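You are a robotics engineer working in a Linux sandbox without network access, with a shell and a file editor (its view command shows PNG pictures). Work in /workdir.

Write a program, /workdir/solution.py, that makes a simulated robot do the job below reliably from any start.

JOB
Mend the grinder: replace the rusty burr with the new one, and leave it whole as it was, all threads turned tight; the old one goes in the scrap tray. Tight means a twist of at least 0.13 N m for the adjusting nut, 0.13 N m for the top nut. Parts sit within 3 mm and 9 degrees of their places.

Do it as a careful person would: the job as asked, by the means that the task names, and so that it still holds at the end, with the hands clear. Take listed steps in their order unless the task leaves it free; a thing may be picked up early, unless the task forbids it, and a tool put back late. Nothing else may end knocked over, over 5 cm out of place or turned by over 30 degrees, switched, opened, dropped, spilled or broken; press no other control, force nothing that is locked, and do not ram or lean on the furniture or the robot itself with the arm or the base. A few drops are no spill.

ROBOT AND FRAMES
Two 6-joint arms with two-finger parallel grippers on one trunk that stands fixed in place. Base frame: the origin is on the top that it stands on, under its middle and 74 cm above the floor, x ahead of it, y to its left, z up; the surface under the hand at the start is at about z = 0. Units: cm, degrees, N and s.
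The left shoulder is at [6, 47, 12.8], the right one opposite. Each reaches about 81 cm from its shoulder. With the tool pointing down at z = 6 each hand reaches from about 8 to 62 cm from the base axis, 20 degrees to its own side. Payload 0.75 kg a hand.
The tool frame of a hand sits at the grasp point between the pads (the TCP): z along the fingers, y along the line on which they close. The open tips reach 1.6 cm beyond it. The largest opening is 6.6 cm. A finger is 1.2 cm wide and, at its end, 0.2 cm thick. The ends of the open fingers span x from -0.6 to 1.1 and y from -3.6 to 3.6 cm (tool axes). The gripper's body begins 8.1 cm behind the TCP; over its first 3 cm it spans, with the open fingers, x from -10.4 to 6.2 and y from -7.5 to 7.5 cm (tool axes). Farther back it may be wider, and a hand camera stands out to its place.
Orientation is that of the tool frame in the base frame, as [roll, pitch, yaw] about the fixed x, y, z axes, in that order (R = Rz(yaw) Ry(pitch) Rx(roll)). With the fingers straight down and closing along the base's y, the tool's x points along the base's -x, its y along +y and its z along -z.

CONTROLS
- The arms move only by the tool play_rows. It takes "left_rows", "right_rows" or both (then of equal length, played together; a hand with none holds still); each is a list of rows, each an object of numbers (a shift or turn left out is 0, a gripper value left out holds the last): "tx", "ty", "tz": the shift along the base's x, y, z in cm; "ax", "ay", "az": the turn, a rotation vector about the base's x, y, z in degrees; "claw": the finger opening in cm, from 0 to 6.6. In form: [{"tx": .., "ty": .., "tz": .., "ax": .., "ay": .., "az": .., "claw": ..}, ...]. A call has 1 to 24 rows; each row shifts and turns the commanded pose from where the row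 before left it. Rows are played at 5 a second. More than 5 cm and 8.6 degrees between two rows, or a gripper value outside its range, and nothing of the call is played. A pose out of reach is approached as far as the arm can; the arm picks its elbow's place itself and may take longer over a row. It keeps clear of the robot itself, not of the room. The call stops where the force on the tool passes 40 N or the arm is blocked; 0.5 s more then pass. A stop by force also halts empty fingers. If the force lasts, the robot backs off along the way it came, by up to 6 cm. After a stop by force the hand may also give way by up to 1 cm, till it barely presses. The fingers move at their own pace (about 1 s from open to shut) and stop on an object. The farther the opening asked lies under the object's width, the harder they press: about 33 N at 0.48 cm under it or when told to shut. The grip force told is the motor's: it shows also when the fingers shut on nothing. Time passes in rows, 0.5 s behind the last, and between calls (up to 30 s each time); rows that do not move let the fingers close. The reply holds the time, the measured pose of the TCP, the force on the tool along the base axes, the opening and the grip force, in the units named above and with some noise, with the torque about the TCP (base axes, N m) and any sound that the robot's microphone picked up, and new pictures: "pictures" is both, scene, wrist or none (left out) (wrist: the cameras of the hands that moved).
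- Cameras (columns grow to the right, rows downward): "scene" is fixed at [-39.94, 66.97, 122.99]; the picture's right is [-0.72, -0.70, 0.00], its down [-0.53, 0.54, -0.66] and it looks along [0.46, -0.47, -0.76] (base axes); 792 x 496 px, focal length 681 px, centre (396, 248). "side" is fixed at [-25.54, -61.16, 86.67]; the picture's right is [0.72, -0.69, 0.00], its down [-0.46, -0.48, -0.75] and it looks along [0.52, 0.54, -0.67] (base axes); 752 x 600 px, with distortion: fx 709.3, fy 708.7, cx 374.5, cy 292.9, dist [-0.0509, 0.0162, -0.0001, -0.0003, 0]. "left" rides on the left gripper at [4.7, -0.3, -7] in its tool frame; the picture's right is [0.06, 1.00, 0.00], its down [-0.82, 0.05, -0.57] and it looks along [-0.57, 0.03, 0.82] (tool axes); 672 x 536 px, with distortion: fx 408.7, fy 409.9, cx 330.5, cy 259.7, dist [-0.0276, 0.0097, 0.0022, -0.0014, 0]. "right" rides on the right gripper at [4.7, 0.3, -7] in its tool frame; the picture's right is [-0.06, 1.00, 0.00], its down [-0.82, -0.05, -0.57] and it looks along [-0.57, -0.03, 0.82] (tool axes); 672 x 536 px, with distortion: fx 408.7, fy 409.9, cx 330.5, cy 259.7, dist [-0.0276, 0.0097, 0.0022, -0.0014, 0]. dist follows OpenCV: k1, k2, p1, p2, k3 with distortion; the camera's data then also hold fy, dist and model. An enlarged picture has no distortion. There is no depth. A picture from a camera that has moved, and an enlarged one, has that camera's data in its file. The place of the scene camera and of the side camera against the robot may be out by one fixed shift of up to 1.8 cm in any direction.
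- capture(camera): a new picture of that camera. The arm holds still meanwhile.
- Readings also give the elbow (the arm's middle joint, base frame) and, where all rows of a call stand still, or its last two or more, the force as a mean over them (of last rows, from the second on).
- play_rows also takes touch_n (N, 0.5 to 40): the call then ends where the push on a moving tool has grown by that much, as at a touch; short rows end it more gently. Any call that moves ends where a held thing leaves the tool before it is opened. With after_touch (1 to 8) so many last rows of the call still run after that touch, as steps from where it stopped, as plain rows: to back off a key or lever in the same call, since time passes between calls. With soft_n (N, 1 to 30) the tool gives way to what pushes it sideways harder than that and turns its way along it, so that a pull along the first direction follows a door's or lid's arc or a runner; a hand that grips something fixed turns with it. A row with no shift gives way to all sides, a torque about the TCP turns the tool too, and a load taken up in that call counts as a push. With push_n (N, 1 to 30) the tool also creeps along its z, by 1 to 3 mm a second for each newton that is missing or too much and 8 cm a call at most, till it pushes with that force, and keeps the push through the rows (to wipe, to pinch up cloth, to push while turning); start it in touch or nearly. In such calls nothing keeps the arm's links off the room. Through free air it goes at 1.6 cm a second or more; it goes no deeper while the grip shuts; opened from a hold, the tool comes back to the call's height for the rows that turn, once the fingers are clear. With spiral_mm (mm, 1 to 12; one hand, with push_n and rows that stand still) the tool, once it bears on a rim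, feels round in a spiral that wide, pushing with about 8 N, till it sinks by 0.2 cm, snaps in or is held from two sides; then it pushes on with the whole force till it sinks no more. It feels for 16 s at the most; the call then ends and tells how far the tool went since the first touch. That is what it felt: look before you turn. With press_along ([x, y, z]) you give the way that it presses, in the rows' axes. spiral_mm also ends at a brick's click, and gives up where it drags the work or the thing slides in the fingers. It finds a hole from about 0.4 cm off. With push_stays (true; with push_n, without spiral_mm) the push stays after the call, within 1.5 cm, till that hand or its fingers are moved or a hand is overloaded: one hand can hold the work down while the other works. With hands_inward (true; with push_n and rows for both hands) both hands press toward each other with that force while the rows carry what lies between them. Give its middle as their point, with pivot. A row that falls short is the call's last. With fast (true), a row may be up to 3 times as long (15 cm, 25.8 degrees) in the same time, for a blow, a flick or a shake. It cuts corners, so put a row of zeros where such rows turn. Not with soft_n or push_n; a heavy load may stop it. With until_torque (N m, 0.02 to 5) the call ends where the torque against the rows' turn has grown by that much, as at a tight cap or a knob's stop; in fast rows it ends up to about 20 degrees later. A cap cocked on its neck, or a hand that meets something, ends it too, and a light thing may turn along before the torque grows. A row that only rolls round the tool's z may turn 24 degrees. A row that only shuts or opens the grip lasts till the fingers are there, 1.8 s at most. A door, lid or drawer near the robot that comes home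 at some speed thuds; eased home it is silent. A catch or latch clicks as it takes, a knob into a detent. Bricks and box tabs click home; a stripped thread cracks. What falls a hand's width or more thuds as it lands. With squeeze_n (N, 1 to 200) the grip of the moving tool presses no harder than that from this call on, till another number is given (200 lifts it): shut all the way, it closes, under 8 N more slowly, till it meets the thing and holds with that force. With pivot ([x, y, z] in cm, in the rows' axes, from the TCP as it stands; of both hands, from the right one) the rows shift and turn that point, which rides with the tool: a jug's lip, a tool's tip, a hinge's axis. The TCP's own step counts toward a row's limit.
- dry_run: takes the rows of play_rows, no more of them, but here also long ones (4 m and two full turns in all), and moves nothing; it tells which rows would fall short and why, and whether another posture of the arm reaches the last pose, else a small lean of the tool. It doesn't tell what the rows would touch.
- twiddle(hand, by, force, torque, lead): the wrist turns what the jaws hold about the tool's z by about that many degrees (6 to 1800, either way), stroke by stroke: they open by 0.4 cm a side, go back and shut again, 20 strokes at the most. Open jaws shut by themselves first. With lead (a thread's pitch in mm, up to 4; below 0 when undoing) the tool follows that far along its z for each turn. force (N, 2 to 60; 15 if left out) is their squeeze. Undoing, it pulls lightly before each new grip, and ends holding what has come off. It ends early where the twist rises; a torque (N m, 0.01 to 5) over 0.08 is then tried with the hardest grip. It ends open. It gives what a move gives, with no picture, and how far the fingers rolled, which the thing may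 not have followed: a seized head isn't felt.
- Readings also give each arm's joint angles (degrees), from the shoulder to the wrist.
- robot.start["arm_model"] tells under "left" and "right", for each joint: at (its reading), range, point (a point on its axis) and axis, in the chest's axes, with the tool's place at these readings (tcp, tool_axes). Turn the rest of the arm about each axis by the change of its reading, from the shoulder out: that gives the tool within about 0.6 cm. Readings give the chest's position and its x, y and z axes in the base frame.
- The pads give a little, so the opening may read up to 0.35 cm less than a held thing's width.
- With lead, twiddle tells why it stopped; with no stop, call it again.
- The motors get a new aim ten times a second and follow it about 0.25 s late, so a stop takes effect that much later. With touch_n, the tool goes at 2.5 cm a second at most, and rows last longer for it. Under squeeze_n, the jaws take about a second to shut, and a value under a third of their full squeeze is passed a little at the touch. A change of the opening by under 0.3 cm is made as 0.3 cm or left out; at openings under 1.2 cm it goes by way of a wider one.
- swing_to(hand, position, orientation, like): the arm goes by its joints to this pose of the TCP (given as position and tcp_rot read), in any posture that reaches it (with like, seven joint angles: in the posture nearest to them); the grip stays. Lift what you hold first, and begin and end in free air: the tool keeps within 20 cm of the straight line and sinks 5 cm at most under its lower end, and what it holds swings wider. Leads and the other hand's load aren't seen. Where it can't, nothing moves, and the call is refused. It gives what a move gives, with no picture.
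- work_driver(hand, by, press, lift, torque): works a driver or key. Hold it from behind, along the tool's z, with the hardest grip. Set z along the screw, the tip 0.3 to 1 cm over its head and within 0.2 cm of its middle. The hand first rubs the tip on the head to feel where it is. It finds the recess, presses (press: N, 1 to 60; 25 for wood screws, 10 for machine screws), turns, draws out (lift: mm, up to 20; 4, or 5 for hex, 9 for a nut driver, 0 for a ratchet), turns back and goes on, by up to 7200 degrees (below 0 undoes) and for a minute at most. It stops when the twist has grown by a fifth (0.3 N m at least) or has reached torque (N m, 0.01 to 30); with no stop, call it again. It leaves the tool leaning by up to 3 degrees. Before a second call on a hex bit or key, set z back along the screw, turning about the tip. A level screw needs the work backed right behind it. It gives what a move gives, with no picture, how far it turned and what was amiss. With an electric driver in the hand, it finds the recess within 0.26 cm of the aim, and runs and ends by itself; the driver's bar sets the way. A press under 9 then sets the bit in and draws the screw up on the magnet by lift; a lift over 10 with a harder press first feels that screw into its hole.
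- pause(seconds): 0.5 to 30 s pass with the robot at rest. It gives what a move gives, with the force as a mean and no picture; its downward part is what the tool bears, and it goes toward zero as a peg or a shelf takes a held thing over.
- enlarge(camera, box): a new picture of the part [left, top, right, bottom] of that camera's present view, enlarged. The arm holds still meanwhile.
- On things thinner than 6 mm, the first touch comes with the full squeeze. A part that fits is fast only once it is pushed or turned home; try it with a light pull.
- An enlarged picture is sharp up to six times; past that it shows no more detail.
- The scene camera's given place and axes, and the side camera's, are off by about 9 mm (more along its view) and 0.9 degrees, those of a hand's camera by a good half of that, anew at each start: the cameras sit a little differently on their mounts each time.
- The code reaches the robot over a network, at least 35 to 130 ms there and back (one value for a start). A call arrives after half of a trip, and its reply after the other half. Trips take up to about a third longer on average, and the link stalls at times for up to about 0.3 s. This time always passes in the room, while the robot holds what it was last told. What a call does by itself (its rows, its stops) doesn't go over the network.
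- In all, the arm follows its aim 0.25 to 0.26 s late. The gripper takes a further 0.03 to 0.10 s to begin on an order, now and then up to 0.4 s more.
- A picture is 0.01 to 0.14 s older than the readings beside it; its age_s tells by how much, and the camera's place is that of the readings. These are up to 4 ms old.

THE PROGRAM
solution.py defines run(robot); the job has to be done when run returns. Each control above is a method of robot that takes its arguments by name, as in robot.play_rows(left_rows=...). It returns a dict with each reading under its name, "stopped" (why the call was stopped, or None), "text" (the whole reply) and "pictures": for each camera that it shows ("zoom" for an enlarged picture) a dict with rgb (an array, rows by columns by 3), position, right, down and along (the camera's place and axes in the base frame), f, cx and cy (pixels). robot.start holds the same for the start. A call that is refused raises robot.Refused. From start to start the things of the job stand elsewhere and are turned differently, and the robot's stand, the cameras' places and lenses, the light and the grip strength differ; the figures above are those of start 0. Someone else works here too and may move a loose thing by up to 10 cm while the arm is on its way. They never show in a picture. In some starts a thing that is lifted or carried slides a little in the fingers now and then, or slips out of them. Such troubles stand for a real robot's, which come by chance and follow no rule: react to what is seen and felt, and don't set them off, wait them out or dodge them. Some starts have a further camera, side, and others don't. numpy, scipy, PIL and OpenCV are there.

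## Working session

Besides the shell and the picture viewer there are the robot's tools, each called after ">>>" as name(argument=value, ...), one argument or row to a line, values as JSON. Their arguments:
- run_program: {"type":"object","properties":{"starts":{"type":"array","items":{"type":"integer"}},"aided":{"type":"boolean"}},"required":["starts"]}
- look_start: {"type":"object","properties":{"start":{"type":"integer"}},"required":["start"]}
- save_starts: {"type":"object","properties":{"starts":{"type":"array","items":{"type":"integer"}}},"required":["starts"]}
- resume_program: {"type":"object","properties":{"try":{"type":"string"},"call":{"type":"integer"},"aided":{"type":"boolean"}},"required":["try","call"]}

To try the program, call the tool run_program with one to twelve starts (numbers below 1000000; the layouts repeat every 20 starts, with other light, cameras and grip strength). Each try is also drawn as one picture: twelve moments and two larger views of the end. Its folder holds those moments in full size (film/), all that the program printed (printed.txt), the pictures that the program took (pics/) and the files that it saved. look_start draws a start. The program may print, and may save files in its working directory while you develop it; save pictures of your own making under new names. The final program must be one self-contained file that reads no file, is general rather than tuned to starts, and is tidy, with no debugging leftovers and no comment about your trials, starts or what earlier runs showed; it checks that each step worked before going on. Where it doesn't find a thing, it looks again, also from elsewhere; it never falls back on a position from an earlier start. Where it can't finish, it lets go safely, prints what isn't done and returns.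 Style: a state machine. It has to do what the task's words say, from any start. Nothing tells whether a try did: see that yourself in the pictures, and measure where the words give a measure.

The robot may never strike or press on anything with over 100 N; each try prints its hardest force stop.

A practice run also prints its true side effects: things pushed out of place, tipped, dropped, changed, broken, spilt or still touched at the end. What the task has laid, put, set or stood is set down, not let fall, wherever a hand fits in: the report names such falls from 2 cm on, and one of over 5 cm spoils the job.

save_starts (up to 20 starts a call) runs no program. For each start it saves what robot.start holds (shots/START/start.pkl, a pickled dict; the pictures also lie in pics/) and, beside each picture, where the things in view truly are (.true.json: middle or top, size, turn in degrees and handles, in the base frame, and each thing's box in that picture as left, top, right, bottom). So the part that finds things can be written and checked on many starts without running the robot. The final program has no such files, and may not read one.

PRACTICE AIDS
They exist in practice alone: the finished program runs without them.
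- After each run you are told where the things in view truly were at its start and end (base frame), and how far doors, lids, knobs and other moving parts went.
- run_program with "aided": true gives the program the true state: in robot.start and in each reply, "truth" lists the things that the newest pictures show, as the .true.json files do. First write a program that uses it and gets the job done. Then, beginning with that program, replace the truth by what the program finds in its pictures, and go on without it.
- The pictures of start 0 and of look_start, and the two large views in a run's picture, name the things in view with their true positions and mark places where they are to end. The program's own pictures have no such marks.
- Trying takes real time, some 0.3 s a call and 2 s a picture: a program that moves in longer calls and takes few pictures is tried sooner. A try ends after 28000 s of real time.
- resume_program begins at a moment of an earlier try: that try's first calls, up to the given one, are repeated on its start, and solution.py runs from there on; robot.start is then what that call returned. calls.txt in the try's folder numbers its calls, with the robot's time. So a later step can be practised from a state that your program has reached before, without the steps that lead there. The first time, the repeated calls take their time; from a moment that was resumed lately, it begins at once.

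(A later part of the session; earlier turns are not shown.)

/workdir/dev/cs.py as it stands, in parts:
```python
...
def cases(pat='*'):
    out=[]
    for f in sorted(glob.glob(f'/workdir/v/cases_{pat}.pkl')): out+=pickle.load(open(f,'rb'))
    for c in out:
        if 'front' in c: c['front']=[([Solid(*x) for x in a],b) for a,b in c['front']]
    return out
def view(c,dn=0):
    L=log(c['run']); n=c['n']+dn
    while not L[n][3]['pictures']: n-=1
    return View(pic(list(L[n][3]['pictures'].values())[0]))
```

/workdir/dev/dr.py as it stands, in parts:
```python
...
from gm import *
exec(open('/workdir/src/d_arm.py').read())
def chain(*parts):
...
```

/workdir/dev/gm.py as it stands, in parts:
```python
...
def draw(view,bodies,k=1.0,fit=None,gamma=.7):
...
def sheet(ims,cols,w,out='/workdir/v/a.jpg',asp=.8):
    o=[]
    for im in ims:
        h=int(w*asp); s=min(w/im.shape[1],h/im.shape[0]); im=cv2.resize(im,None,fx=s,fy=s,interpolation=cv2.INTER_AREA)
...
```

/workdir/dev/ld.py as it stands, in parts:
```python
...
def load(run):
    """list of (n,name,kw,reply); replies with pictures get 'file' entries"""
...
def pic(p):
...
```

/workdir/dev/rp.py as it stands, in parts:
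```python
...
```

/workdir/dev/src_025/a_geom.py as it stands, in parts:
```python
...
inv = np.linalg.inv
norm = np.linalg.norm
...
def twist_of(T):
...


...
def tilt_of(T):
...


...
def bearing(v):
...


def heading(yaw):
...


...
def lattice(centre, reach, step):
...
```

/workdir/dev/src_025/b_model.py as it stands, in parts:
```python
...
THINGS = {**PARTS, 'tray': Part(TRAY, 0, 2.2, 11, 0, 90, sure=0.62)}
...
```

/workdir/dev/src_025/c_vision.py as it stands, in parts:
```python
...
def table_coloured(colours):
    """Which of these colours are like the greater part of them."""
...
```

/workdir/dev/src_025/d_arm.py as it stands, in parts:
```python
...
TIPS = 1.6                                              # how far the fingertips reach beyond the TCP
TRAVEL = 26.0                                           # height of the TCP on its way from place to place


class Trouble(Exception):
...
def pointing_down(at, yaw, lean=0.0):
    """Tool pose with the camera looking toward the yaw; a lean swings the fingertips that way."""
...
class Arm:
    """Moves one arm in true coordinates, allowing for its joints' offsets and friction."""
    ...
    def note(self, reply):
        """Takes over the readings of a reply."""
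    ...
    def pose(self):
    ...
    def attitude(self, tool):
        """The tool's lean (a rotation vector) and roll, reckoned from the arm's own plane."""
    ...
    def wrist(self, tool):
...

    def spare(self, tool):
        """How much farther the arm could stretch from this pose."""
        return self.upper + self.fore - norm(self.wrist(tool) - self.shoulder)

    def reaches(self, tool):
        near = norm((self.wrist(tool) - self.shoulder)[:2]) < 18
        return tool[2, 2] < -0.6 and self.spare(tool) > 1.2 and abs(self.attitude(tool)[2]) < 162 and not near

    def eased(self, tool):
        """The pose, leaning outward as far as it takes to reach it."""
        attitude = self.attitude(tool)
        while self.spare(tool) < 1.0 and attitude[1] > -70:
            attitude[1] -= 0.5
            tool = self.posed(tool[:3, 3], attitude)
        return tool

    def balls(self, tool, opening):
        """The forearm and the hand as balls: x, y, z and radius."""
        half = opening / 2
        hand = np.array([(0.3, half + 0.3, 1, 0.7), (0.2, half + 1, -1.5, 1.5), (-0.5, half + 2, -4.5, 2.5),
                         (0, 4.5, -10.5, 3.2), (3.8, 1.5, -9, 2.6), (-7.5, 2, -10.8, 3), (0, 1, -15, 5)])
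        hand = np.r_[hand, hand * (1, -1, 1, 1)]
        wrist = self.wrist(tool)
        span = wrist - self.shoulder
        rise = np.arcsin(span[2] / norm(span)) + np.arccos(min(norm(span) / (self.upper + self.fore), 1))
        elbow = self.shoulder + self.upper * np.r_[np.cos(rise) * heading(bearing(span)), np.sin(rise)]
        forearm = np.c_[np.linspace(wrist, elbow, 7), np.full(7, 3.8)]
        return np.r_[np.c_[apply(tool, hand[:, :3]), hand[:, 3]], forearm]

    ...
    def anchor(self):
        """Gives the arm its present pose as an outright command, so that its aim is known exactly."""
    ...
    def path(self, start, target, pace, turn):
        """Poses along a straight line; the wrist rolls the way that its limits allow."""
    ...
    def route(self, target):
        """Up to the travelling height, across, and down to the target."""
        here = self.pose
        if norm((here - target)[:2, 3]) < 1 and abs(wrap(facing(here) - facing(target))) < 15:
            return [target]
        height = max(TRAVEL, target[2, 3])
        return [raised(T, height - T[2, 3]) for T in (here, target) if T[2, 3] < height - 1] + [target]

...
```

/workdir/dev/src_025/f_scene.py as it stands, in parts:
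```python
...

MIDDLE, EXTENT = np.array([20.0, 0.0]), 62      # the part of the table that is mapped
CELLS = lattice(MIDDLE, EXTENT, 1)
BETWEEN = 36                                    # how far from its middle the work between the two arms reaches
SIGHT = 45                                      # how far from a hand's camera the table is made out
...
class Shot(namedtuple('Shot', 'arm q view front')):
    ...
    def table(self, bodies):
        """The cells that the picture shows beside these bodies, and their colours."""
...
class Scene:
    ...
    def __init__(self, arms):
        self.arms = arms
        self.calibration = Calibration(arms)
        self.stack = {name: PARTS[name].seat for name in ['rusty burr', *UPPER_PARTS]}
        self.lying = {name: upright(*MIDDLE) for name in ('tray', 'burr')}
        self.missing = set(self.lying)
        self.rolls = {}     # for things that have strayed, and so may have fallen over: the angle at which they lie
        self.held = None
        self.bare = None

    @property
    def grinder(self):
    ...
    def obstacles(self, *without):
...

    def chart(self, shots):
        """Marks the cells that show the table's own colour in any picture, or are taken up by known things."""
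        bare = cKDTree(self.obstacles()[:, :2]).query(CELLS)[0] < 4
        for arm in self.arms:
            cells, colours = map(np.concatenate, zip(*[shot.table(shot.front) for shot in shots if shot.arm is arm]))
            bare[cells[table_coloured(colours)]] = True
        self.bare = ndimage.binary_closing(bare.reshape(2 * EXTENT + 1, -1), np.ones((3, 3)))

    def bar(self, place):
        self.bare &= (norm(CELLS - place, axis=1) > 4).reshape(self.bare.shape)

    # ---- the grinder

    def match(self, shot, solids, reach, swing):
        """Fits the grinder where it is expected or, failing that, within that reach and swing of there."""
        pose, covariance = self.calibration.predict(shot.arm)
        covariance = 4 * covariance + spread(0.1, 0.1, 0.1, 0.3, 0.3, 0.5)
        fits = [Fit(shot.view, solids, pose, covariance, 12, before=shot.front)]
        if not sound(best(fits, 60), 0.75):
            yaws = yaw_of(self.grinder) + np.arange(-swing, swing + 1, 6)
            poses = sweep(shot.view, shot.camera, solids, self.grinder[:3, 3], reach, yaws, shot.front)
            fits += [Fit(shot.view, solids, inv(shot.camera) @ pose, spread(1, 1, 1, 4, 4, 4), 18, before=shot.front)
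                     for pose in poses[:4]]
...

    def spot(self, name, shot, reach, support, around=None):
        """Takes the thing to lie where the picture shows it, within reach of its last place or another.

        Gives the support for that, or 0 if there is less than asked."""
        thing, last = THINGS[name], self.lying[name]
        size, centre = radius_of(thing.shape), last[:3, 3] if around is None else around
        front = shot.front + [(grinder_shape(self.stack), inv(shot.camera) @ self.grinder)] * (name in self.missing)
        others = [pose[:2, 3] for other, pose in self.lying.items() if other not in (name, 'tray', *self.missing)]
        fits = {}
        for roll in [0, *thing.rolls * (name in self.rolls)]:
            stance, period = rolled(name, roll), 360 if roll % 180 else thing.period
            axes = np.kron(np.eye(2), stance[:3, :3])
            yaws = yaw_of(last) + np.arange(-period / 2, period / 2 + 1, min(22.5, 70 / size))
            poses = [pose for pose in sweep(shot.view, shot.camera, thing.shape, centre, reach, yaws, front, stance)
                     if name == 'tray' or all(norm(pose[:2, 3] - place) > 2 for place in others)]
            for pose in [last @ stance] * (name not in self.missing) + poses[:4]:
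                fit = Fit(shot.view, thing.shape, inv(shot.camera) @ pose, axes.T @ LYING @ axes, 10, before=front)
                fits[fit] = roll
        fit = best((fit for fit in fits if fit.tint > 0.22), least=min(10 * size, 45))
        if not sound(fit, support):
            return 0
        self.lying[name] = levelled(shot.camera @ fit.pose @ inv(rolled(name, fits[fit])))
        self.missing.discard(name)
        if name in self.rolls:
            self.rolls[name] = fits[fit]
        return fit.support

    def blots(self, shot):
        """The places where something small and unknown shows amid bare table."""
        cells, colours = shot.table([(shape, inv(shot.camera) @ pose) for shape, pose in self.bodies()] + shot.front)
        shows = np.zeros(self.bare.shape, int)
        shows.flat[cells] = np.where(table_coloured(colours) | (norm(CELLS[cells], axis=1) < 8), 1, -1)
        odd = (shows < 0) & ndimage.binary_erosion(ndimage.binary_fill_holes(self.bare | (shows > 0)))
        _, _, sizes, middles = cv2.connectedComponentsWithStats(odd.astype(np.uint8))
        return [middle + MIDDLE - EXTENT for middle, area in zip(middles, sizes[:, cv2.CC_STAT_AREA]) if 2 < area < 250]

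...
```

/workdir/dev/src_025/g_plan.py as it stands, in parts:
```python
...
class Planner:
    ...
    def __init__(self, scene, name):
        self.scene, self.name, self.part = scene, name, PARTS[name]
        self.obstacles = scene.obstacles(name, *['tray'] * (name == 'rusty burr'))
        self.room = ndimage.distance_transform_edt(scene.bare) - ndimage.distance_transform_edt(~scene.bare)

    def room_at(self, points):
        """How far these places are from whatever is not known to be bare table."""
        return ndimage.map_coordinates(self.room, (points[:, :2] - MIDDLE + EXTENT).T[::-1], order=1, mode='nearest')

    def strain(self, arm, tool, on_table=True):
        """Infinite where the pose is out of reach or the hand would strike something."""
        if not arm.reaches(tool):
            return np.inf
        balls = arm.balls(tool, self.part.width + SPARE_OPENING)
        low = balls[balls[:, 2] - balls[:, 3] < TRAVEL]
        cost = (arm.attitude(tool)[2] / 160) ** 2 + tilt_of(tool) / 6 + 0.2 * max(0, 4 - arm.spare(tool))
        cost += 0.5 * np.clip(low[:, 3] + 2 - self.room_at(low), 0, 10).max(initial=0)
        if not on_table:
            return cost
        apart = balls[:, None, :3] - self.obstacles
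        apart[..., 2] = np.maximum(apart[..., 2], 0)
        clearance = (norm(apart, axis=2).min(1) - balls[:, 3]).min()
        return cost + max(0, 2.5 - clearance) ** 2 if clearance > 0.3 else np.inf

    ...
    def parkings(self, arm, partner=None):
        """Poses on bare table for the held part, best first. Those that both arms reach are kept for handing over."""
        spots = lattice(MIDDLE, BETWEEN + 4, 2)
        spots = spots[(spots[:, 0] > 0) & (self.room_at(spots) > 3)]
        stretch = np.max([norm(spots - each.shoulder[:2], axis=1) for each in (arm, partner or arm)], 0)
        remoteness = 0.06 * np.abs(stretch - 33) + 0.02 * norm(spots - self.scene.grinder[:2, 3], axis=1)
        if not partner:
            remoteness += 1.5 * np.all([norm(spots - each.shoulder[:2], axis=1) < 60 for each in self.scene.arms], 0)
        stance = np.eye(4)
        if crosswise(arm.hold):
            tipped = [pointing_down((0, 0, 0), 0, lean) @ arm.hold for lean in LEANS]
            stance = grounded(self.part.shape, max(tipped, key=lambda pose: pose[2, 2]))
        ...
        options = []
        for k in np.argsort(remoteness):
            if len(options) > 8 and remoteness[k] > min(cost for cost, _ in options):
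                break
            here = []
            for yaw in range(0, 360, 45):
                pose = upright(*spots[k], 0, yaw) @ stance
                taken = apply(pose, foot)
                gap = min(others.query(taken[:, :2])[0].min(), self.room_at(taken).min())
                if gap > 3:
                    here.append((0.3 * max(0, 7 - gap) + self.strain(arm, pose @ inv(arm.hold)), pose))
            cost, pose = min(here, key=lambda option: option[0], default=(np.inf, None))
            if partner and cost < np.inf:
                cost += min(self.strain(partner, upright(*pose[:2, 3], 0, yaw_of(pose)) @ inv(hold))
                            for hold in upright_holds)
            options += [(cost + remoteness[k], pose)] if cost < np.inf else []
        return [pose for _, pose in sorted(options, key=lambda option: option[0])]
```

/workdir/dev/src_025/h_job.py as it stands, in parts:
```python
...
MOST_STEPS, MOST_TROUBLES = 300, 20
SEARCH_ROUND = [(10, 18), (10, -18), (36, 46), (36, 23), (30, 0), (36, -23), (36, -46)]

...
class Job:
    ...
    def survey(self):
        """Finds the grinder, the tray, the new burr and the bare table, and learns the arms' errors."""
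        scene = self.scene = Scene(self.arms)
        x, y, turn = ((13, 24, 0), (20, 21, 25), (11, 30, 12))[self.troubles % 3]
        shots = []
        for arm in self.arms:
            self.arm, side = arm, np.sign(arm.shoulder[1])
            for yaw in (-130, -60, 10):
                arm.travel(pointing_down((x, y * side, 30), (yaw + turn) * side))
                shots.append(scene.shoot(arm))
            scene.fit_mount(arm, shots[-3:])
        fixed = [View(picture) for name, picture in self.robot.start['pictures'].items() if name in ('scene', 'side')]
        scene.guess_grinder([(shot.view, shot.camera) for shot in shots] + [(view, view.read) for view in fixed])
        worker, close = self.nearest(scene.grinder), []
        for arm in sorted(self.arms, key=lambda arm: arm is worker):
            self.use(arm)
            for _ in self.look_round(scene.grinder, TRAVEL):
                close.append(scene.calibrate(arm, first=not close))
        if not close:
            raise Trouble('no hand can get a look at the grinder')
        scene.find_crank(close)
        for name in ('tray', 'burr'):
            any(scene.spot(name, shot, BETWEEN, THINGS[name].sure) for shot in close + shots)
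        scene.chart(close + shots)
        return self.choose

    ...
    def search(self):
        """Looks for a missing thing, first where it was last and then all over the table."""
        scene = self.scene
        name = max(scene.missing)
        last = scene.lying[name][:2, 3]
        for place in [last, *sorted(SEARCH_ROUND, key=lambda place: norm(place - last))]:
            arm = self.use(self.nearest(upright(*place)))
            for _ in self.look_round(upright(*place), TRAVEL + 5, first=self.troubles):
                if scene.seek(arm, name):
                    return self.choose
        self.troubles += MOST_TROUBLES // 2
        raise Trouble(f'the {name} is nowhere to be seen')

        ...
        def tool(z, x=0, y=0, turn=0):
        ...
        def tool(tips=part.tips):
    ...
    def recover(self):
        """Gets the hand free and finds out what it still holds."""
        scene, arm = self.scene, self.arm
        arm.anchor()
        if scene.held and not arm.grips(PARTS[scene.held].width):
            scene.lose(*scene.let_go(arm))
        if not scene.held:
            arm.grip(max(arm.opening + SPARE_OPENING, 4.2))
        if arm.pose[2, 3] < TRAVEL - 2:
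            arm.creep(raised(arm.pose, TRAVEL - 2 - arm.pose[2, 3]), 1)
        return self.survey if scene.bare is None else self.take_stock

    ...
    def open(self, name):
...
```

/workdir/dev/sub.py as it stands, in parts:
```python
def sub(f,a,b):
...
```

View /workdir/v/a.jpg

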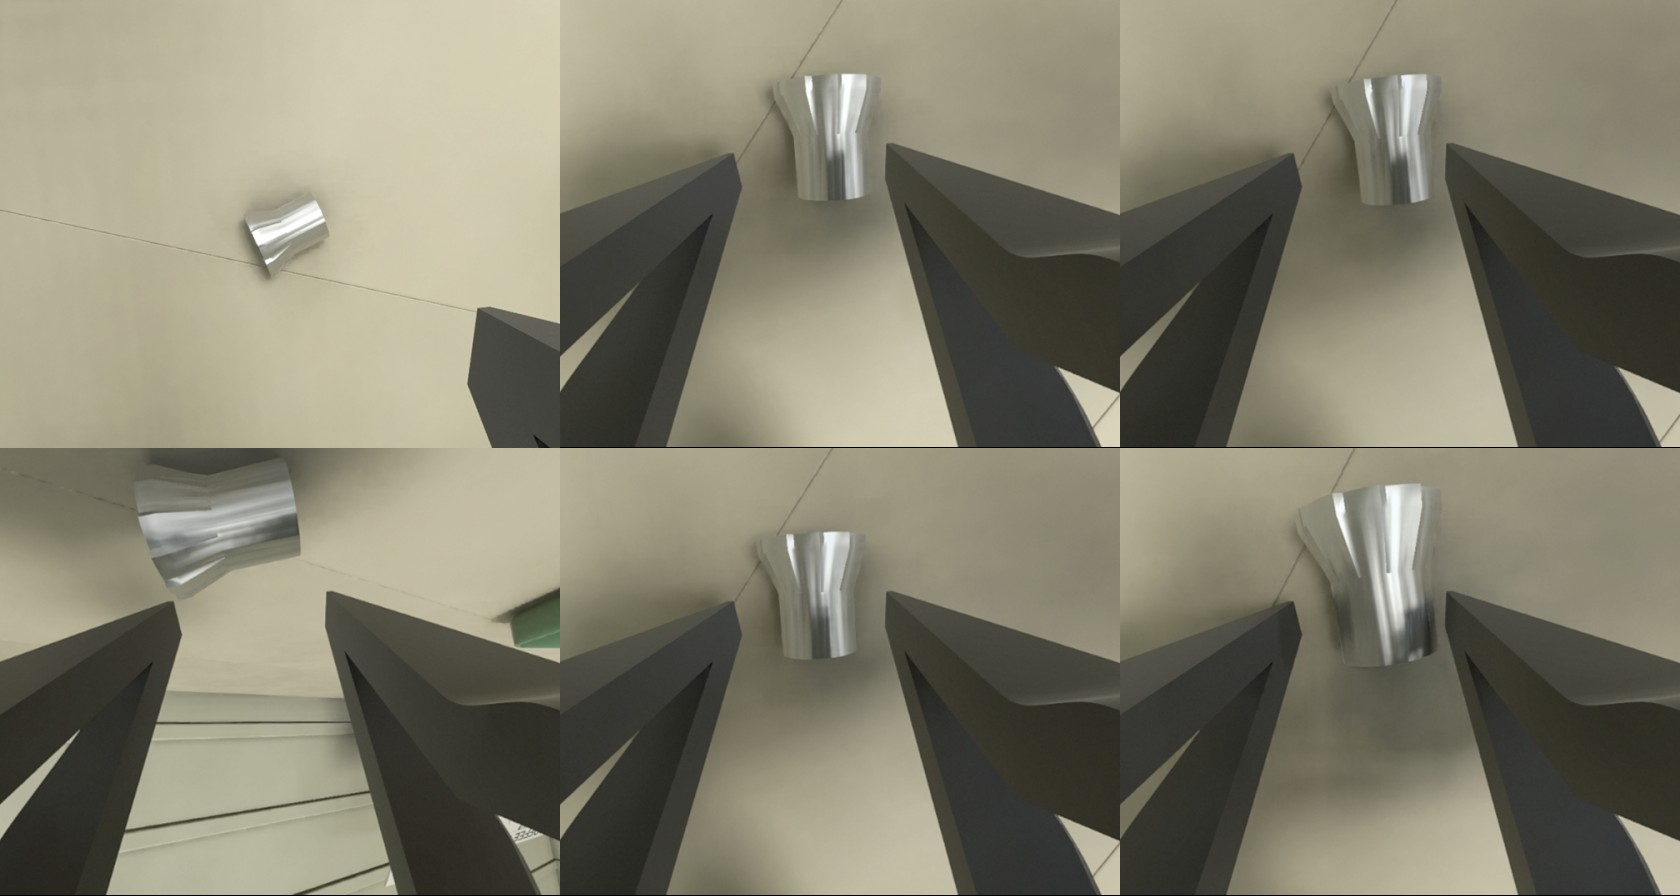

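```bash
cd /workdir && cat dev/sub.py && python - <<'E'
import sys; sys.path.insert(0,'dev')
from sub import sub
sub('d_arm.py','''    def spare(self, tool):
''','''    def elbow(self, tool):
        span = self.wrist(tool) - self.shoulder
        rise = np.arcsin(span[2] / norm(span)) + np.arccos(min(norm(span) / (self.upper + self.fore), 1))
        return self.shoulder + self.upper * np.r_[np.cos(rise) * heading(bearing(span)), np.sin(rise)]

    def cramped(self, tool):
        """Whether the wrist would be bent nearly to its limit."""
        forearm = self.wrist(tool) - self.elbow(tool)
        return np.degrees(np.arccos(forearm @ tool[:3, 2] / norm(forearm))) > self.limits[4, 1] - 7

    def spare(self, tool):
''')
sub('d_arm.py','''        near = norm((self.wrist(tool) - self.shoulder)[:2]) < 18
''','''        near = norm((self.wrist(tool) - self.shoulder)[:2]) < 18 or self.cramped(tool)
''')
sub('d_arm.py','''        while self.spare(tool) < 1.0 and attitude[1] > -70:''','''        while (self.spare(tool) < 1.0 or self.cramped(tool)) and attitude[1] > -70:''')
sub('d_arm.py','''        wrist = self.wrist(tool)
        span = wrist - self.shoulder
        rise = np.arcsin(span[2] / norm(span)) + np.arccos(min(norm(span) / (self.upper + self.fore), 1))
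        elbow = self.shoulder + self.upper * np.r_[np.cos(rise) * heading(bearing(span)), np.sin(rise)]
        forearm = np.c_[np.linspace(wrist, elbow, 7), np.full(7, 3.8)]
''','''        forearm = np.c_[np.linspace(self.wrist(tool), self.elbow(tool), 7), np.full(7, 3.8)]
''')
sub('d_arm.py','''        height = max(TRAVEL, target[2, 3])''','''        height = max(TRAVEL, here[2, 3], target[2, 3])''')
E
cat > dev/t22.py <<'E'
import sys,glob,pickle; sys.path.insert(0,'/workdir/dev')
from rp import *
src='\n'.join(open(f).read() for f in sorted(glob.glob('/workdir/src/*.py'))); exec(src)
L=load('/workdir/runs/025_start106')
def full(r): return {**r,'pictures':{c:pic(p) for c,p in r['pictures'].items() if 'file' in p}}
class R: start=full(L[0][3])
arm=Arm(R,'right')
def bend(tool):
    f=arm.wrist(tool)-arm.elbow(tool); return np.degrees(np.arccos(f@tool[:3,2]/norm(f)))
for n in (0,5,10,12,108,110,123):
    if 'right_position' in L[n][3]:
        arm.note(L[n][3]); print(n,round(bend(arm.pose),1),arm.q[4].round(1),arm.pose[:3,3].round(0))
for r in (12,15,18,22,26,30):
    print(r,[(z,round(bend(pointing_down((6+r,-47,z),0))),round(tilt_of(arm.eased(pointing_down((6+r,-47,z),0))))) for z in (20,26,30,32,34)])
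E
python dev/t22.py; cat v/h1.txt v/h2.txt
```

```text
def sub(f,a,b):
    f='/workdir/src/'+f if '/' not in f else f
    s=open(f).read(); assert s.count(a)==1,(f,a,s.count(a)); open(f,'w').write(s.replace(a,b))
0 124.5 124.6 [28. -7. 32.]
5 124.6 124.7 [28. -7. 32.]
108 74.2 73.6 [ 12. -28.   3.]
110 86.1 85.7 [ 12. -28.   9.]
123 125.4 125.4 [ 12. -29.  29.]
12 [(20, 95, 0), (26, 105, 0), (30, 112, 0), (32, 115, 0), (34, 118, 0)]
15 [(20, 91, 0), (26, 102, 0), (30, 109, 0), (32, 112, 0), (34, 116, 0)]
18 [(20, 89, 0), (26, 100, 0), (30, 107, 0), (32, 110, 0), (34, 114, 0)]
22 [(20, 86, 0), (26, 97, 0), (30, 104, 0), (32, 108, 0), (34, 112, 0)]
26 [(20, 84, 0), (26, 95, 0), (30, 103, 0), (32, 107, 0), (34, 111, 0)]
30 [(20, 84, 0), (26, 95, 0), (30, 103, 0), (32, 107, 0), (34, 111, 0)]
```

```bash
cd /workdir && sleep 420; cat v/h1.txt v/h2.txt; ls -la v/cases_025*
```

```text
Trouble: no hand can get at the burr.
Trouble: no hand can get at the burr.
Trouble: the burr is not where it was.
Trouble: no hand can get at the burr.
Trouble: the left arm did not get through (stopped in row 6 (left hand): the force on the tool passed its limit at 41 N (the readings are from after the stop); the commanded pose is now the measured one).
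Trouble: the left arm did not get through (stopped in row 23 (left hand): the force on the tool passed its limit at 48 N (the readings are from after the stop); the commanded pose is now the measured one).
Trouble: the burr is not where it was.
Trouble: the fingers do not get round the burr.
Trouble: the burr is not where it was.
Trouble: the left arm did not get through (stopped in row 6 (left hand): the force on the tool passed its limit at 44 N (the readings are from after the stop); the commanded pose is now the measured one).
Trouble: the left arm did not get through (stopped in row 6 (left hand): the force on the tool passed its limit at 45 N (the readings are from after the stop); the commanded pose is now the measured one).
Trouble: the left arm did not get through (stopped in row 6 (left hand): the force on the tool passed its limit at 44 N (the readings are from after the stop); the commanded pose is now the measured one).
Trouble: the left arm did not get through (stopped in row 6 (left hand): the force on the tool passed its limit at 40 N (the readings are from after the stop); the commanded pose is now the measured one).
Trouble: the left arm did not get through (stopped in row 7 (left hand): the force on the tool passed its limit at 54 N (the readings are from after the stop); the commanded pose is now the measured one).
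Trouble: the left arm did not get through (stopped in row 7 (left hand): the force on the tool passed its limit at 63 N (the readings are from after the stop); the commanded pose is now the measured one).
Trouble: the left arm did not get through (stopped in row 7 (left hand): the force on the tool passed its limit at 48 N (the readings are from after the stop); the commanded pose is now the measured one).
Trouble: the left arm did not get through (stopped in row 7 (left hand): the force on the tool passed its limit at 46 N (the readings are from after the stop); the commanded pose is now the measured one).
Trouble: the left arm did not get through (stopped in row 7 (left hand): the force on the tool passed its limit at 49 N (the readings are from after the stop); the commanded pose is now the measured one).
Trouble: the left arm did not get through (stopped in row 7 (left hand): the force on the tool passed its limit at 48 N (the readings are from after the stop); the commanded pose is now the measured one).
Trouble: the left arm did not get through (stopped in row 7 (left hand): the force on the tool passed its limit at 58 N (the readings are from after the stop); the commanded pose is now the measured one).
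Trouble: the left arm did not get through (stopped in row 6 (left hand): the force on the tool passed its limit at 40 N (the readings are from after the stop); the commanded pose is now the measured one).
Trouble: the left arm did not get through (stopped in row 7 (left hand): the force on the tool passed its limit at 50 N (the readings are from after the stop); the commanded pose is now the measured one).
[('burr', 'FAILED'), ('top nut', 'FAILED'), ('crank', 'OK')]
025_start111 71
-rw-r--r-- 1 agent agent 104391 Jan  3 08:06 v/cases_025_start111.pkl
```

```bash
cd /workdir && python - <<'E'
import sys; sys.path.insert(0,'dev')
from sub import sub
sub('f_scene.py','''np.array([20.0, 0.0]), 62      #''','''np.array([20.0, 0.0]), 55      #''')
sub('f_scene.py','''        self.held = None
        self.bare = None
''','''        self.held = None
        self.room = None    # for each cell: how far it is from all that is not known to be bare table
        self.mishaps = []   # the poses in which a hand has met with trouble
''')
sub('f_scene.py','''        self.bare = ndimage.binary_closing(bare.reshape(2 * EXTENT + 1, -1), np.ones((3, 3)))

    def bar(self, place):
        self.bare &= (norm(CELLS - place, axis=1) > 4).reshape(self.bare.shape)
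''','''        bare = ndimage.binary_opening(ndimage.binary_closing(bare.reshape(2 * EXTENT + 1, -1), np.ones((3, 3))),
                                      np.ones((5, 5)))
        self.room = ndimage.distance_transform_edt(bare) - ndimage.distance_transform_edt(~bare)

    def room_at(self, points):
        cells = np.atleast_2d(points)[:, :2] - MIDDLE + EXTENT
        return ndimage.map_coordinates(self.room, cells.T[::-1], order=1, mode='nearest')

    def bar(self, place):
        self.room = np.minimum(self.room, norm(CELLS - place, axis=1).reshape(self.room.shape) - 4)
''')
sub('f_scene.py','''        others = [pose[:2, 3] for other, pose in self.lying.items() if other not in (name, 'tray', *self.missing)]
        fits = {}''','''        fits = {}''')
sub('f_scene.py','''                     if name == 'tray' or all(norm(pose[:2, 3] - place) > 2 for place in others)]''','''                     if name == 'tray' or self.vacant(name, pose[:2, 3])]''')
sub('f_scene.py','''    def spot(self, name, shot, reach, support, around=None):''','''    def vacant(self, name, place):
        """Whether the part can lie there. One that has not strayed may have hidden the table from the survey."""
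        others = [pose[:2, 3] for other, pose in self.lying.items() if other not in (name, 'tray', *self.missing)]
        return self.room_at(place)[0] > (1 if name in self.rolls else -3) and all(norm(place - p) > 2 for p in others)

    def spot(self, name, shot, reach, support, around=None):''')
sub('f_scene.py','''        shows = np.zeros(self.bare.shape, int)
        shows.flat[cells] = np.where(table_coloured(colours) | (norm(CELLS[cells], axis=1) < 8), 1, -1)
        odd = (shows < 0) & ndimage.binary_erosion(ndimage.binary_fill_holes(self.bare | (shows > 0)))
        _, _, sizes, middles = cv2.connectedComponentsWithStats(odd.astype(np.uint8))
''','''        bare = (self.room.flat[cells] > 2) & (norm(CELLS[cells], axis=1) > 8)
        odd = np.zeros(self.room.shape, np.uint8)
        odd.flat[cells[bare]] = ~table_coloured(colours[bare])
        _, _, sizes, middles = cv2.connectedComponentsWithStats(odd)
''')
sub('g_plan.py','''        self.room = ndimage.distance_transform_edt(scene.bare) - ndimage.distance_transform_edt(~scene.bare)

    def room_at(self, points):
        """How far these places are from whatever is not known to be bare table."""
        return ndimage.map_coordinates(self.room, (points[:, :2] - MIDDLE + EXTENT).T[::-1], order=1, mode='nearest')
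''','')
sub('g_plan.py','''        low = balls[balls[:, 2] - balls[:, 3] < TRAVEL]
        cost = (arm.attitude(tool)[2] / 160) ** 2 + tilt_of(tool) / 6 + 0.2 * max(0, 4 - arm.spare(tool))
        cost += 0.5 * np.clip(low[:, 3] + 2 - self.room_at(low), 0, 10).max(initial=0)
        if not on_table:
            return cost
''','''        overhang, height = balls[:, 3] - self.scene.room_at(balls), balls[:, 2] - balls[:, 3]
        cost = (arm.attitude(tool)[2] / 160) ** 2 + tilt_of(tool) / 6 + 0.2 * max(0, 4 - arm.spare(tool))
        cost += 0.5 * np.clip(overhang[height < TRAVEL] + 2, 0, 10).max(initial=0)
        if not on_table:
            return cost
        if np.any((overhang > height / 3)[:-FOREARM_BALLS]):
            return np.inf
        cost += 4 * sum(norm(twist_of(inv(tool) @ pose)) < 25 for pose in self.scene.mishaps)
''')
sub('g_plan.py','''(self.room_at(spots) > 3)]''','''(self.scene.room_at(spots) > 3)]''')
sub('g_plan.py','''self.room_at(taken).min())''','''self.scene.room_at(taken).min())''')
sub('d_arm.py','''        forearm = np.c_[np.linspace(self.wrist(tool), self.elbow(tool), 7), np.full(7, 3.8)]
''','''        forearm = np.linspace((*self.wrist(tool), 3.8), (*self.elbow(tool), 3.8), FOREARM_BALLS)
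''')
sub('d_arm.py','''        """The forearm and the hand as balls: x, y, z and radius."""''','''        """The hand and then the forearm as balls: x, y, z and radius."""''')
sub('d_arm.py','''on its way from place to place
''','''on its way from place to place
FOREARM_BALLS = 7
''')
sub('h_job.py','''SEARCH_ROUND = [(10, 18), (10, -18), (36, 46), (36, 23), (30, 0), (36, -23), (36, -46)]''','''SEARCH_ROUND = [(10, 22), (10, -22), (36, 28), (32, 0), (36, -28)]''')
sub('h_job.py','''        for name in ('tray', 'burr'):
            any(scene.spot(name, shot, BETWEEN, THINGS[name].sure) for shot in close + shots)
        scene.chart(close + shots)
''','''        for name in ('tray', 'burr'):
            any(scene.spot(name, shot, BETWEEN, THINGS[name].sure) for shot in close + shots)
            scene.chart(close + shots)
''')
sub('h_job.py','''        for place in [last, *sorted(SEARCH_ROUND, key=lambda place: norm(place - last))]:''','''        places = [place for place in SEARCH_ROUND if scene.room_at(place)[0] > 0]
        for place in [last, *sorted(places, key=lambda place: norm(place - last))]:''')
sub('h_job.py','''        arm.anchor()
        if scene.held and''','''        arm.anchor()
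        scene.mishaps.append(arm.pose)
        if scene.held and''')
sub('h_job.py','''scene.bare is None''','''scene.room is None''')
E
grep -n "bare\b" src/*.py dev/mock.py dev/e_drop.py dev/t2[01].py | grep -v '"""' ; grep -n "room_at" dev/*.py; cat v/h1.txt v/h2.txt | grep -v Trouble
```

```text
src/f_scene.py:39:        self.room = None    # for each cell: how far it is from all that is not known to be bare table
src/f_scene.py:136:        bare = cKDTree(self.obstacles()[:, :2]).query(CELLS)[0] < 4
src/f_scene.py:139:            bare[cells[table_coloured(colours)]] = True
src/f_scene.py:140:        bare = ndimage.binary_opening(ndimage.binary_closing(bare.reshape(2 * EXTENT + 1, -1), np.ones((3, 3))),
src/f_scene.py:142:        self.room = ndimage.distance_transform_edt(bare) - ndimage.distance_transform_edt(~bare)
src/f_scene.py:243:        bare = (self.room.flat[cells] > 2) & (norm(CELLS[cells], axis=1) > 8)
src/f_scene.py:245:        odd.flat[cells[bare]] = ~table_coloured(colours[bare])
dev/t21.py:1:# replay surveys, draw bare maps with the leaflet's footprint
dev/t21.py:22:    im=cv2.resize(np.repeat(sc.bare[...,None].astype(np.uint8)*200,3,2),None,fx=S,fy=S,interpolation=0)
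dev/e_drop.py:28:        spots=spots[(np.minimum(tree.query(spots)[0],pl.room_at(spots))>(11 if name=='crank' else 7))&(spots[:,0]>8)&(norm(spots-arm.shoulder[:2],axis=1)<48)]
dev/e_drop.py:38:            if arm.spare(T)>3 and abs(arm.attitude(T)[2])<160 and (tree.query(low[:,:2])[0]-low[:,3]).min()>1 and pl.room_at(low).min()>3 and arm.allows(T): break
dev/sol_022.py:1071:    def room_at(self, points):
dev/sol_022.py:1082:        cost += 0.5 * np.clip(low[:, 3] + 2 - self.room_at(low), 0, 10).max(initial=0)
dev/sol_022.py:1135:        spots = spots[(spots[:, 0] > 0) & (self.room_at(spots) > 3)]
dev/sol_022.py:1148:                gap = min(others.query(taken[:, :2])[0].min(), self.room_at(taken).min())
dev/sol_024.py:1145:    def room_at(self, points):
dev/sol_024.py:1156:        cost += 0.5 * np.clip(low[:, 3] + 2 - self.room_at(low), 0, 10).max(initial=0)
dev/sol_024.py:1217:        spots = spots[(spots[:, 0] > 0) & (self.room_at(spots) > 3)]
dev/sol_024.py:1235:                gap = min(others.query(taken[:, :2])[0].min(), self.room_at(taken).min())
dev/sol_024.py:1805:        room=np.minimum(cKDTree(sc.obstacles()[:,:2]).query(spots)[0],pl.room_at(spots))-.3*np.abs(d-33)-99*(spots[:,0]<8)
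[('burr', 'FAILED'), ('top nut', 'FAILED'), ('crank', 'OK')]
025_start115 109
[('burr', 'FAILED'), ('top nut', 'FAILED'), ('crank', 'OK')]
025_start111 71
```

```bash
cd /workdir && python - <<'E'
import sys,re; sys.path.insert(0,'dev')
from sub import sub
s=open('src/f_scene.py').read()
a=s.index('    def chart(self, shots):'); b=s.index('    # ---- the grinder\n')
s=s[:a]+'''    def chart(self, shots):
        """Takes the cells that show the table's own colour in any picture to be bare."""
        bare = np.zeros(len(CELLS), bool)
        for arm in self.arms:
            cells, colours = map(np.concatenate, zip(*[shot.table(shot.front) for shot in shots if shot.arm is arm]))
            bare[cells[table_coloured(colours)]] = True
        self.measure_room(bare)

    def measure_room(self, bare):
        """Works out the room from the bare cells and those that known things take up."""
        bare = bare | (cKDTree(self.obstacles(*self.rolls)[:, :2]).query(CELLS)[0] < 4)
        bare = ndimage.binary_opening(ndimage.binary_closing(bare.reshape(MAP), np.ones((3, 3))), np.ones((5, 5)))
        self.room = (ndimage.distance_transform_edt(bare) - ndimage.distance_transform_edt(~bare)).ravel()

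    def room_at(self, points):
        cells = np.atleast_2d(points)[:, :2] - MIDDLE + EXTENT
        return ndimage.map_coordinates(self.room.reshape(MAP), cells.T[::-1], order=1, mode='nearest')

    def bar(self, place):
        self.measure_room((self.room > 0) & (norm(CELLS - place, axis=1) > 4))

'''+s[b:]
open('src/f_scene.py','w').write(s)
sub('f_scene.py','''CELLS = lattice(MIDDLE, EXTENT, 1)
''','''CELLS, MAP = lattice(MIDDLE, EXTENT, 1), (2 * EXTENT + 1,) * 2
''')
sub('f_scene.py','''        bare = (self.room.flat[cells] > 2) & (norm(CELLS[cells], axis=1) > 8)
        odd = np.zeros(self.room.shape, np.uint8)
''','''        bare = (self.room[cells] > 2) & (norm(CELLS[cells], axis=1) > 8)
        odd = np.zeros(MAP, np.uint8)
''')
sub('f_scene.py','''            self.rolls[name] = fits[fit]
''','''            self.rolls[name] = fits[fit]
        self.measure_room(self.room > 0)
''')
sub('h_job.py','''        for name in ('tray', 'burr'):
            any(scene.spot(name, shot, BETWEEN, THINGS[name].sure) for shot in close + shots)
            scene.chart(close + shots)
''','''        scene.chart(close + shots)
        for name in ('tray', 'burr'):
            any(scene.spot(name, shot, BETWEEN, THINGS[name].sure) for shot in close + shots)
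''')
s=open('dev/e_drop.py').read().replace('pl.room_at','sc.room_at'); open('dev/e_drop.py','w').write(s)
s=open('dev/t21.py').read().replace("sc.bare[...,None]","(sc.room>0).reshape(ns['MAP'])[...,None]"); open('dev/t21.py','w').write(s)
E
cat > dev/t12.py <<'E'
from cs import *
import time
for f in ('d_arm','e_calib','f_scene'): exec(open(f'/workdir/src/{f}.py').read())
class Sh(Shot):
    camera=property(lambda s:s.arm)
class Sc(Scene):
    grinder=None
    def __init__(s,c):
        s.grinder=c['grinder']; s.stack=c['stack']; s.lying=dict(c['lying']); s.missing=set(c['missing']); s.rolls=dict(c['rolls'])
        b=c['bare']
        if b is None: b=np.ones(MAP,bool)
        k=(len(b)-MAP[0])//2; s.measure_room(b[k:len(b)-k,k:len(b)-k].ravel())
def shot(c): return Sh(c['camera'],None,view(c),c['front'])
E
cat > dev/t23.py <<'E'
# all accepted burr finds + close-up failures: overlay
from t12 import *
ims=[]
for c in cases('025*'):
    if c['name']!='burr' or 'burr' not in c['rolls']: continue
    t=c['truth']; d=norm(c['pose'][:2,3]-t['centre'][:2]) if t else 99
    sc=Sc(c)
    print(c['run'][-3:],c['n'],'r%d'%c['reach'],'%.2f'%c['ok'],c['roll'],'d%.1f'%d,t and t['tilt'],'room %.0f'%sc.room_at(c['pose'][:2,3] if c['ok'] or c['around'] is None else c['around'])[0],'dg %.0f'%norm((c['pose']-c['grinder'])[:2,3]), 'da %.1f'%norm(np.array(c['around'][:2])-t['centre'][:2]) if t and c['around'] else '')
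E
cd dev; sleep 240; python t23.py | column -c 200
```

```text
bash: column: command not found
```

```bash
cd /workdir/dev; python t23.py | paste - - -; cat ../v/h?.txt | grep ^025
```

```text
111 64 r4 0.00 0 d3.9 99 room 12 dg 29 da 0.8	111 65 r4 0.86 98 d22.9 99 room 22 dg 8 da 19.6	111 76 r4 0.65 98 d22.3 99 room 22 dg 8 da 21.0
111 87 r4 0.00 98 d22.3 99 room 23 dg 8 da 18.1	111 88 r4 0.00 98 d22.3 99 room 2 dg 8 da 13.0	111 93 r4 0.00 98 d22.3 99 room 22 dg 8 da 19.0
111 94 r4 0.94 98 d13.8 99 room -1 dg 38 da 11.6	111 99 r2 0.00 98 d13.8 99 room -1 dg 38 	111 99 r12 0.75 98 d17.3 99 room -5 dg 39 
111 105 r2 0.00 98 d17.3 99 room -5 dg 39 	111 105 r12 0.00 98 d17.3 99 room -5 dg 39 	111 136 r4 0.65 98 d24.4 99 room -10 dg 41 da 26.4
111 137 r4 0.68 98 d25.5 99 room -13 dg 49 da 27.1	111 138 r4 0.72 98 d25.5 99 room -13 dg 49 da 30.7	111 139 r4 0.00 98 d25.5 99 room -13 dg 49 da 29.2
111 140 r4 0.83 98 d35.1 99 room -20 dg 61 da 36.3	111 141 r4 0.00 98 d35.1 99 room -17 dg 61 da 39.6	111 142 r4 0.00 98 d35.1 99 room -17 dg 61 da 33.4
111 153 r4 0.72 98 d36.1 99 room -23 dg 59 da 34.2	111 154 r4 0.00 98 d36.1 99 room -15 dg 59 da 27.8	111 155 r4 0.00 98 d36.1 99 room -10 dg 59 da 23.5
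111 174 r2 0.00 98 d46.5 99 room -23 dg 59 	111 174 r12 0.00 98 d46.5 99 room -23 dg 59 	111 206 r4 0.00 0 d48.2 99 room -16 dg 61 da 38.7
111 207 r4 0.68 98 d34.9 99 room -12 dg 48 da 35.1	111 208 r4 0.00 98 d34.9 99 room -12 dg 48 da 35.0	111 213 r2 0.55 98 d36.3 99 room -13 dg 49 
111 220 r2 0.60 98 d34.5 99 room -11 dg 47 	111 226 r2 0.49 98 d33.2 99 room -10 dg 46 	111 262 r2 0.46 98 d31.4 99 room -8 dg 44 
111 268 r2 0.00 98 d31.4 99 room -8 dg 44 	111 268 r12 0.00 98 d31.4 99 room -8 dg 44 	115 72 r4 0.92 98 d0.0 99 room 32 dg 16 da 0.5
115 78 r2 0.61 98 d0.1 99 room 32 dg 16 	115 84 r2 0.62 98 d0.1 99 room 32 dg 16 	115 125 r4 0.89 98 d0.5 99 room 15 dg 39 da 1.1
115 130 r2 0.46 98 d0.3 99 room 15 dg 39 	115 135 r2 0.45 98 d0.3 99 room 15 dg 39 	115 153 r4 0.75 98 d0.4 99 room 10 dg 48 da 0.2
115 158 r2 0.00 98 d0.4 99 room 10 dg 48 	115 158 r12 0.00 98 d0.4 99 room 10 dg 48 	115 191 r4 0.72 98 d0.7 99 room 10 dg 48 da 0.2
115 197 r2 0.44 98 d1.4 99 room 10 dg 47 	115 204 r2 0.00 98 d1.4 99 room 10 dg 47 	115 204 r12 0.00 98 d1.4 99 room 10 dg 47 
115 237 r4 0.81 98 d0.4 99 room 10 dg 48 da 0.5	115 242 r2 0.42 98 d0.2 99 room 10 dg 49 	115 248 r2 0.00 98 d0.2 99 room 10 dg 49 
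115 248 r12 0.00 98 d0.2 99 room 10 dg 49 	115 285 r4 0.68 98 d0.5 99 room 10 dg 48 da 0.2	115 290 r2 0.44 98 d1.3 99 room 10 dg 48 
115 297 r2 0.44 98 d0.2 99 room 10 dg 49 	115 303 r2 0.00 98 d0.1 99 room 10 dg 49 	115 303 r12 0.00 98 d0.1 99 room 10 dg 49 
115 336 r4 0.75 98 d0.5 99 room 10 dg 48 da 0.2	115 342 r2 0.00 98 d0.5 99 room 10 dg 48 	115 342 r12 0.00 98 d0.5 99 room 10 dg 48 
115 376 r4 0.78 98 d0.3 99 room 10 dg 48 da 0.6	115 381 r2 0.00 98 d0.3 99 room 10 dg 48 	115 381 r12 0.00 98 d0.3 99 room 10 dg 48 
115 416 r4 0.00 0 d1.5 99 room 10 dg 50 da 0.3	115 420 r4 0.69 98 d0.4 99 room 10 dg 48 da 0.2	115 426 r2 0.00 98 d0.4 99 room 10 dg 48 
115 426 r12 0.00 98 d0.4 99 room 10 dg 48 	115 460 r4 0.73 98 d0.5 99 room 10 dg 48 da 0.1	115 466 r2 0.00 98 d0.5 99 room 10 dg 48 
115 466 r12 0.00 98 d0.5 99 room 10 dg 48 	115 500 r4 0.79 98 d0.2 99 room 10 dg 48 da 0.4	115 505 r2 0.00 98 d0.2 99 room 10 dg 48 
115 505 r12 0.00 98 d0.2 99 room 10 dg 48 	116 63 r4 0.78 98 d0.5 99 room 26 dg 17 da 1.3	116 64 r4 0.00 98 d0.5 99 room 6 dg 17 da 34.1
116 69 r2 0.58 98 d0.6 99 room 26 dg 18 	116 108 r2 0.57 98 d0.5 99 room 26 dg 17 	116 113 r2 0.60 98 d0.6 99 room 26 dg 17 
116 131 r4 0.00 0 d2.5 99 room 17 dg 23 da 1.0	116 132 r4 0.00 0 d2.5 99 room 1 dg 23 da 28.5	116 133 r4 0.79 98 d31.4 99 room 13 dg 20 da 30.9
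116 146 r4 0.71 98 d19.6 99 room 9 dg 28 da 23.6	116 147 r4 0.00 98 d19.6 99 room -15 dg 28 da 49.5	116 148 r4 0.00 98 d19.6 99 room -16 dg 28 da 53.1
116 164 r4 0.00 98 d19.6 99 room -11 dg 28 da 38.5	116 165 r4 0.00 98 d19.6 99 room 6 dg 28 da 35.4	116 166 r4 0.00 98 d19.6 99 room 18 dg 28 da 28.5
116 167 r4 0.00 98 d19.6 99 room -18 dg 28 da 47.7	116 172 r4 0.00 98 d19.6 99 room 2 dg 28 da 19.0	116 173 r4 0.00 98 d19.6 99 room -3 dg 28 da 35.3
116 174 r4 0.00 98 d19.6 99 room 11 dg 28 da 37.0	116 178 r4 0.00 98 d19.6 99 room 1 dg 28 da 32.6	116 179 r4 0.00 98 d19.6 99 room 16 dg 28 da 1.5
116 180 r4 0.00 98 d19.6 99 room 19 dg 28 da 34.2	116 184 r4 0.00 98 d19.6 99 room 8 dg 28 da 33.3	116 185 r4 0.86 98 d1.0 99 room 17 dg 25 da 0.9
116 190 r2 0.67 98 d0.5 99 room 17 dg 25 	116 195 r2 0.58 98 d0.5 99 room 17 dg 25 	116 245 r4 0.66 98 d0.8 99 room 14 dg 20 da 1.4
116 250 r2 0.00 98 d0.8 99 room 14 dg 20 	116 250 r12 0.00 98 d0.8 99 room 14 dg 20 	116 282 r4 0.86 98 d0.9 99 room 14 dg 21 da 1.0
116 288 r2 0.49 98 d0.6 99 room 14 dg 20 	116 295 r2 0.50 98 d0.6 99 room 14 dg 20 	116 325 r4 1.00 0 d0.6 0 room 20 dg 20 da 1.7
116 330 r2 0.96 0 d0.5 0 room 20 dg 20 	116 335 r2 0.85 0 d0.5 0 room 20 dg 20 	
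025_start115 109
025_start111 71
025_start116 74
```

```bash
cd /workdir/dev; cat > t24.py <<'E'
# python t24.py cols run:n ... : best fit overlay, cropped
from t12 import *
import t12
C=cases('025*'); ims=[]; last=[]
_b=t12.best
def bb(f,least=8):
    r=_b(f,least); last.append(r); return r
t12.best=bb
for a in sys.argv[2:]:
    r,n=a.split(':'); c=[c for c in C if c['run'][-3:]==r and c['n']==int(n)][0]
    sc=Sc(c); sh=shot(c); ok=sc.spot(c['name'],sh,c['reach'],0,c['around']); f=last[-1]
    im=draw(sh.view,None,2,f)
    if f is not None:
        p=f.outline.pixels*2; m=p.mean(0); h=max(np.ptp(p,axis=0).max()*.8,120)
        im=im[max(0,int(m[1]-h)):int(m[1]+h),max(0,int(m[0]-h)):int(m[0]+h)].copy()
    im=cv2.resize(im,(400,400)); cv2.putText(im,'%s %.2f r%s'%(a,ok,sc.rolls.get(c['name'])),(4,20),0,.6,(255,255,0),2); ims.append(im)
sheet(ims,int(sys.argv[1]),400,asp=1)
E
python t24.py 4 111:64 111:65 111:76 116:131 116:133 116:146 116:179 115:416 115:158 115:248 116:250 115:130
```

```text
(no output)
```

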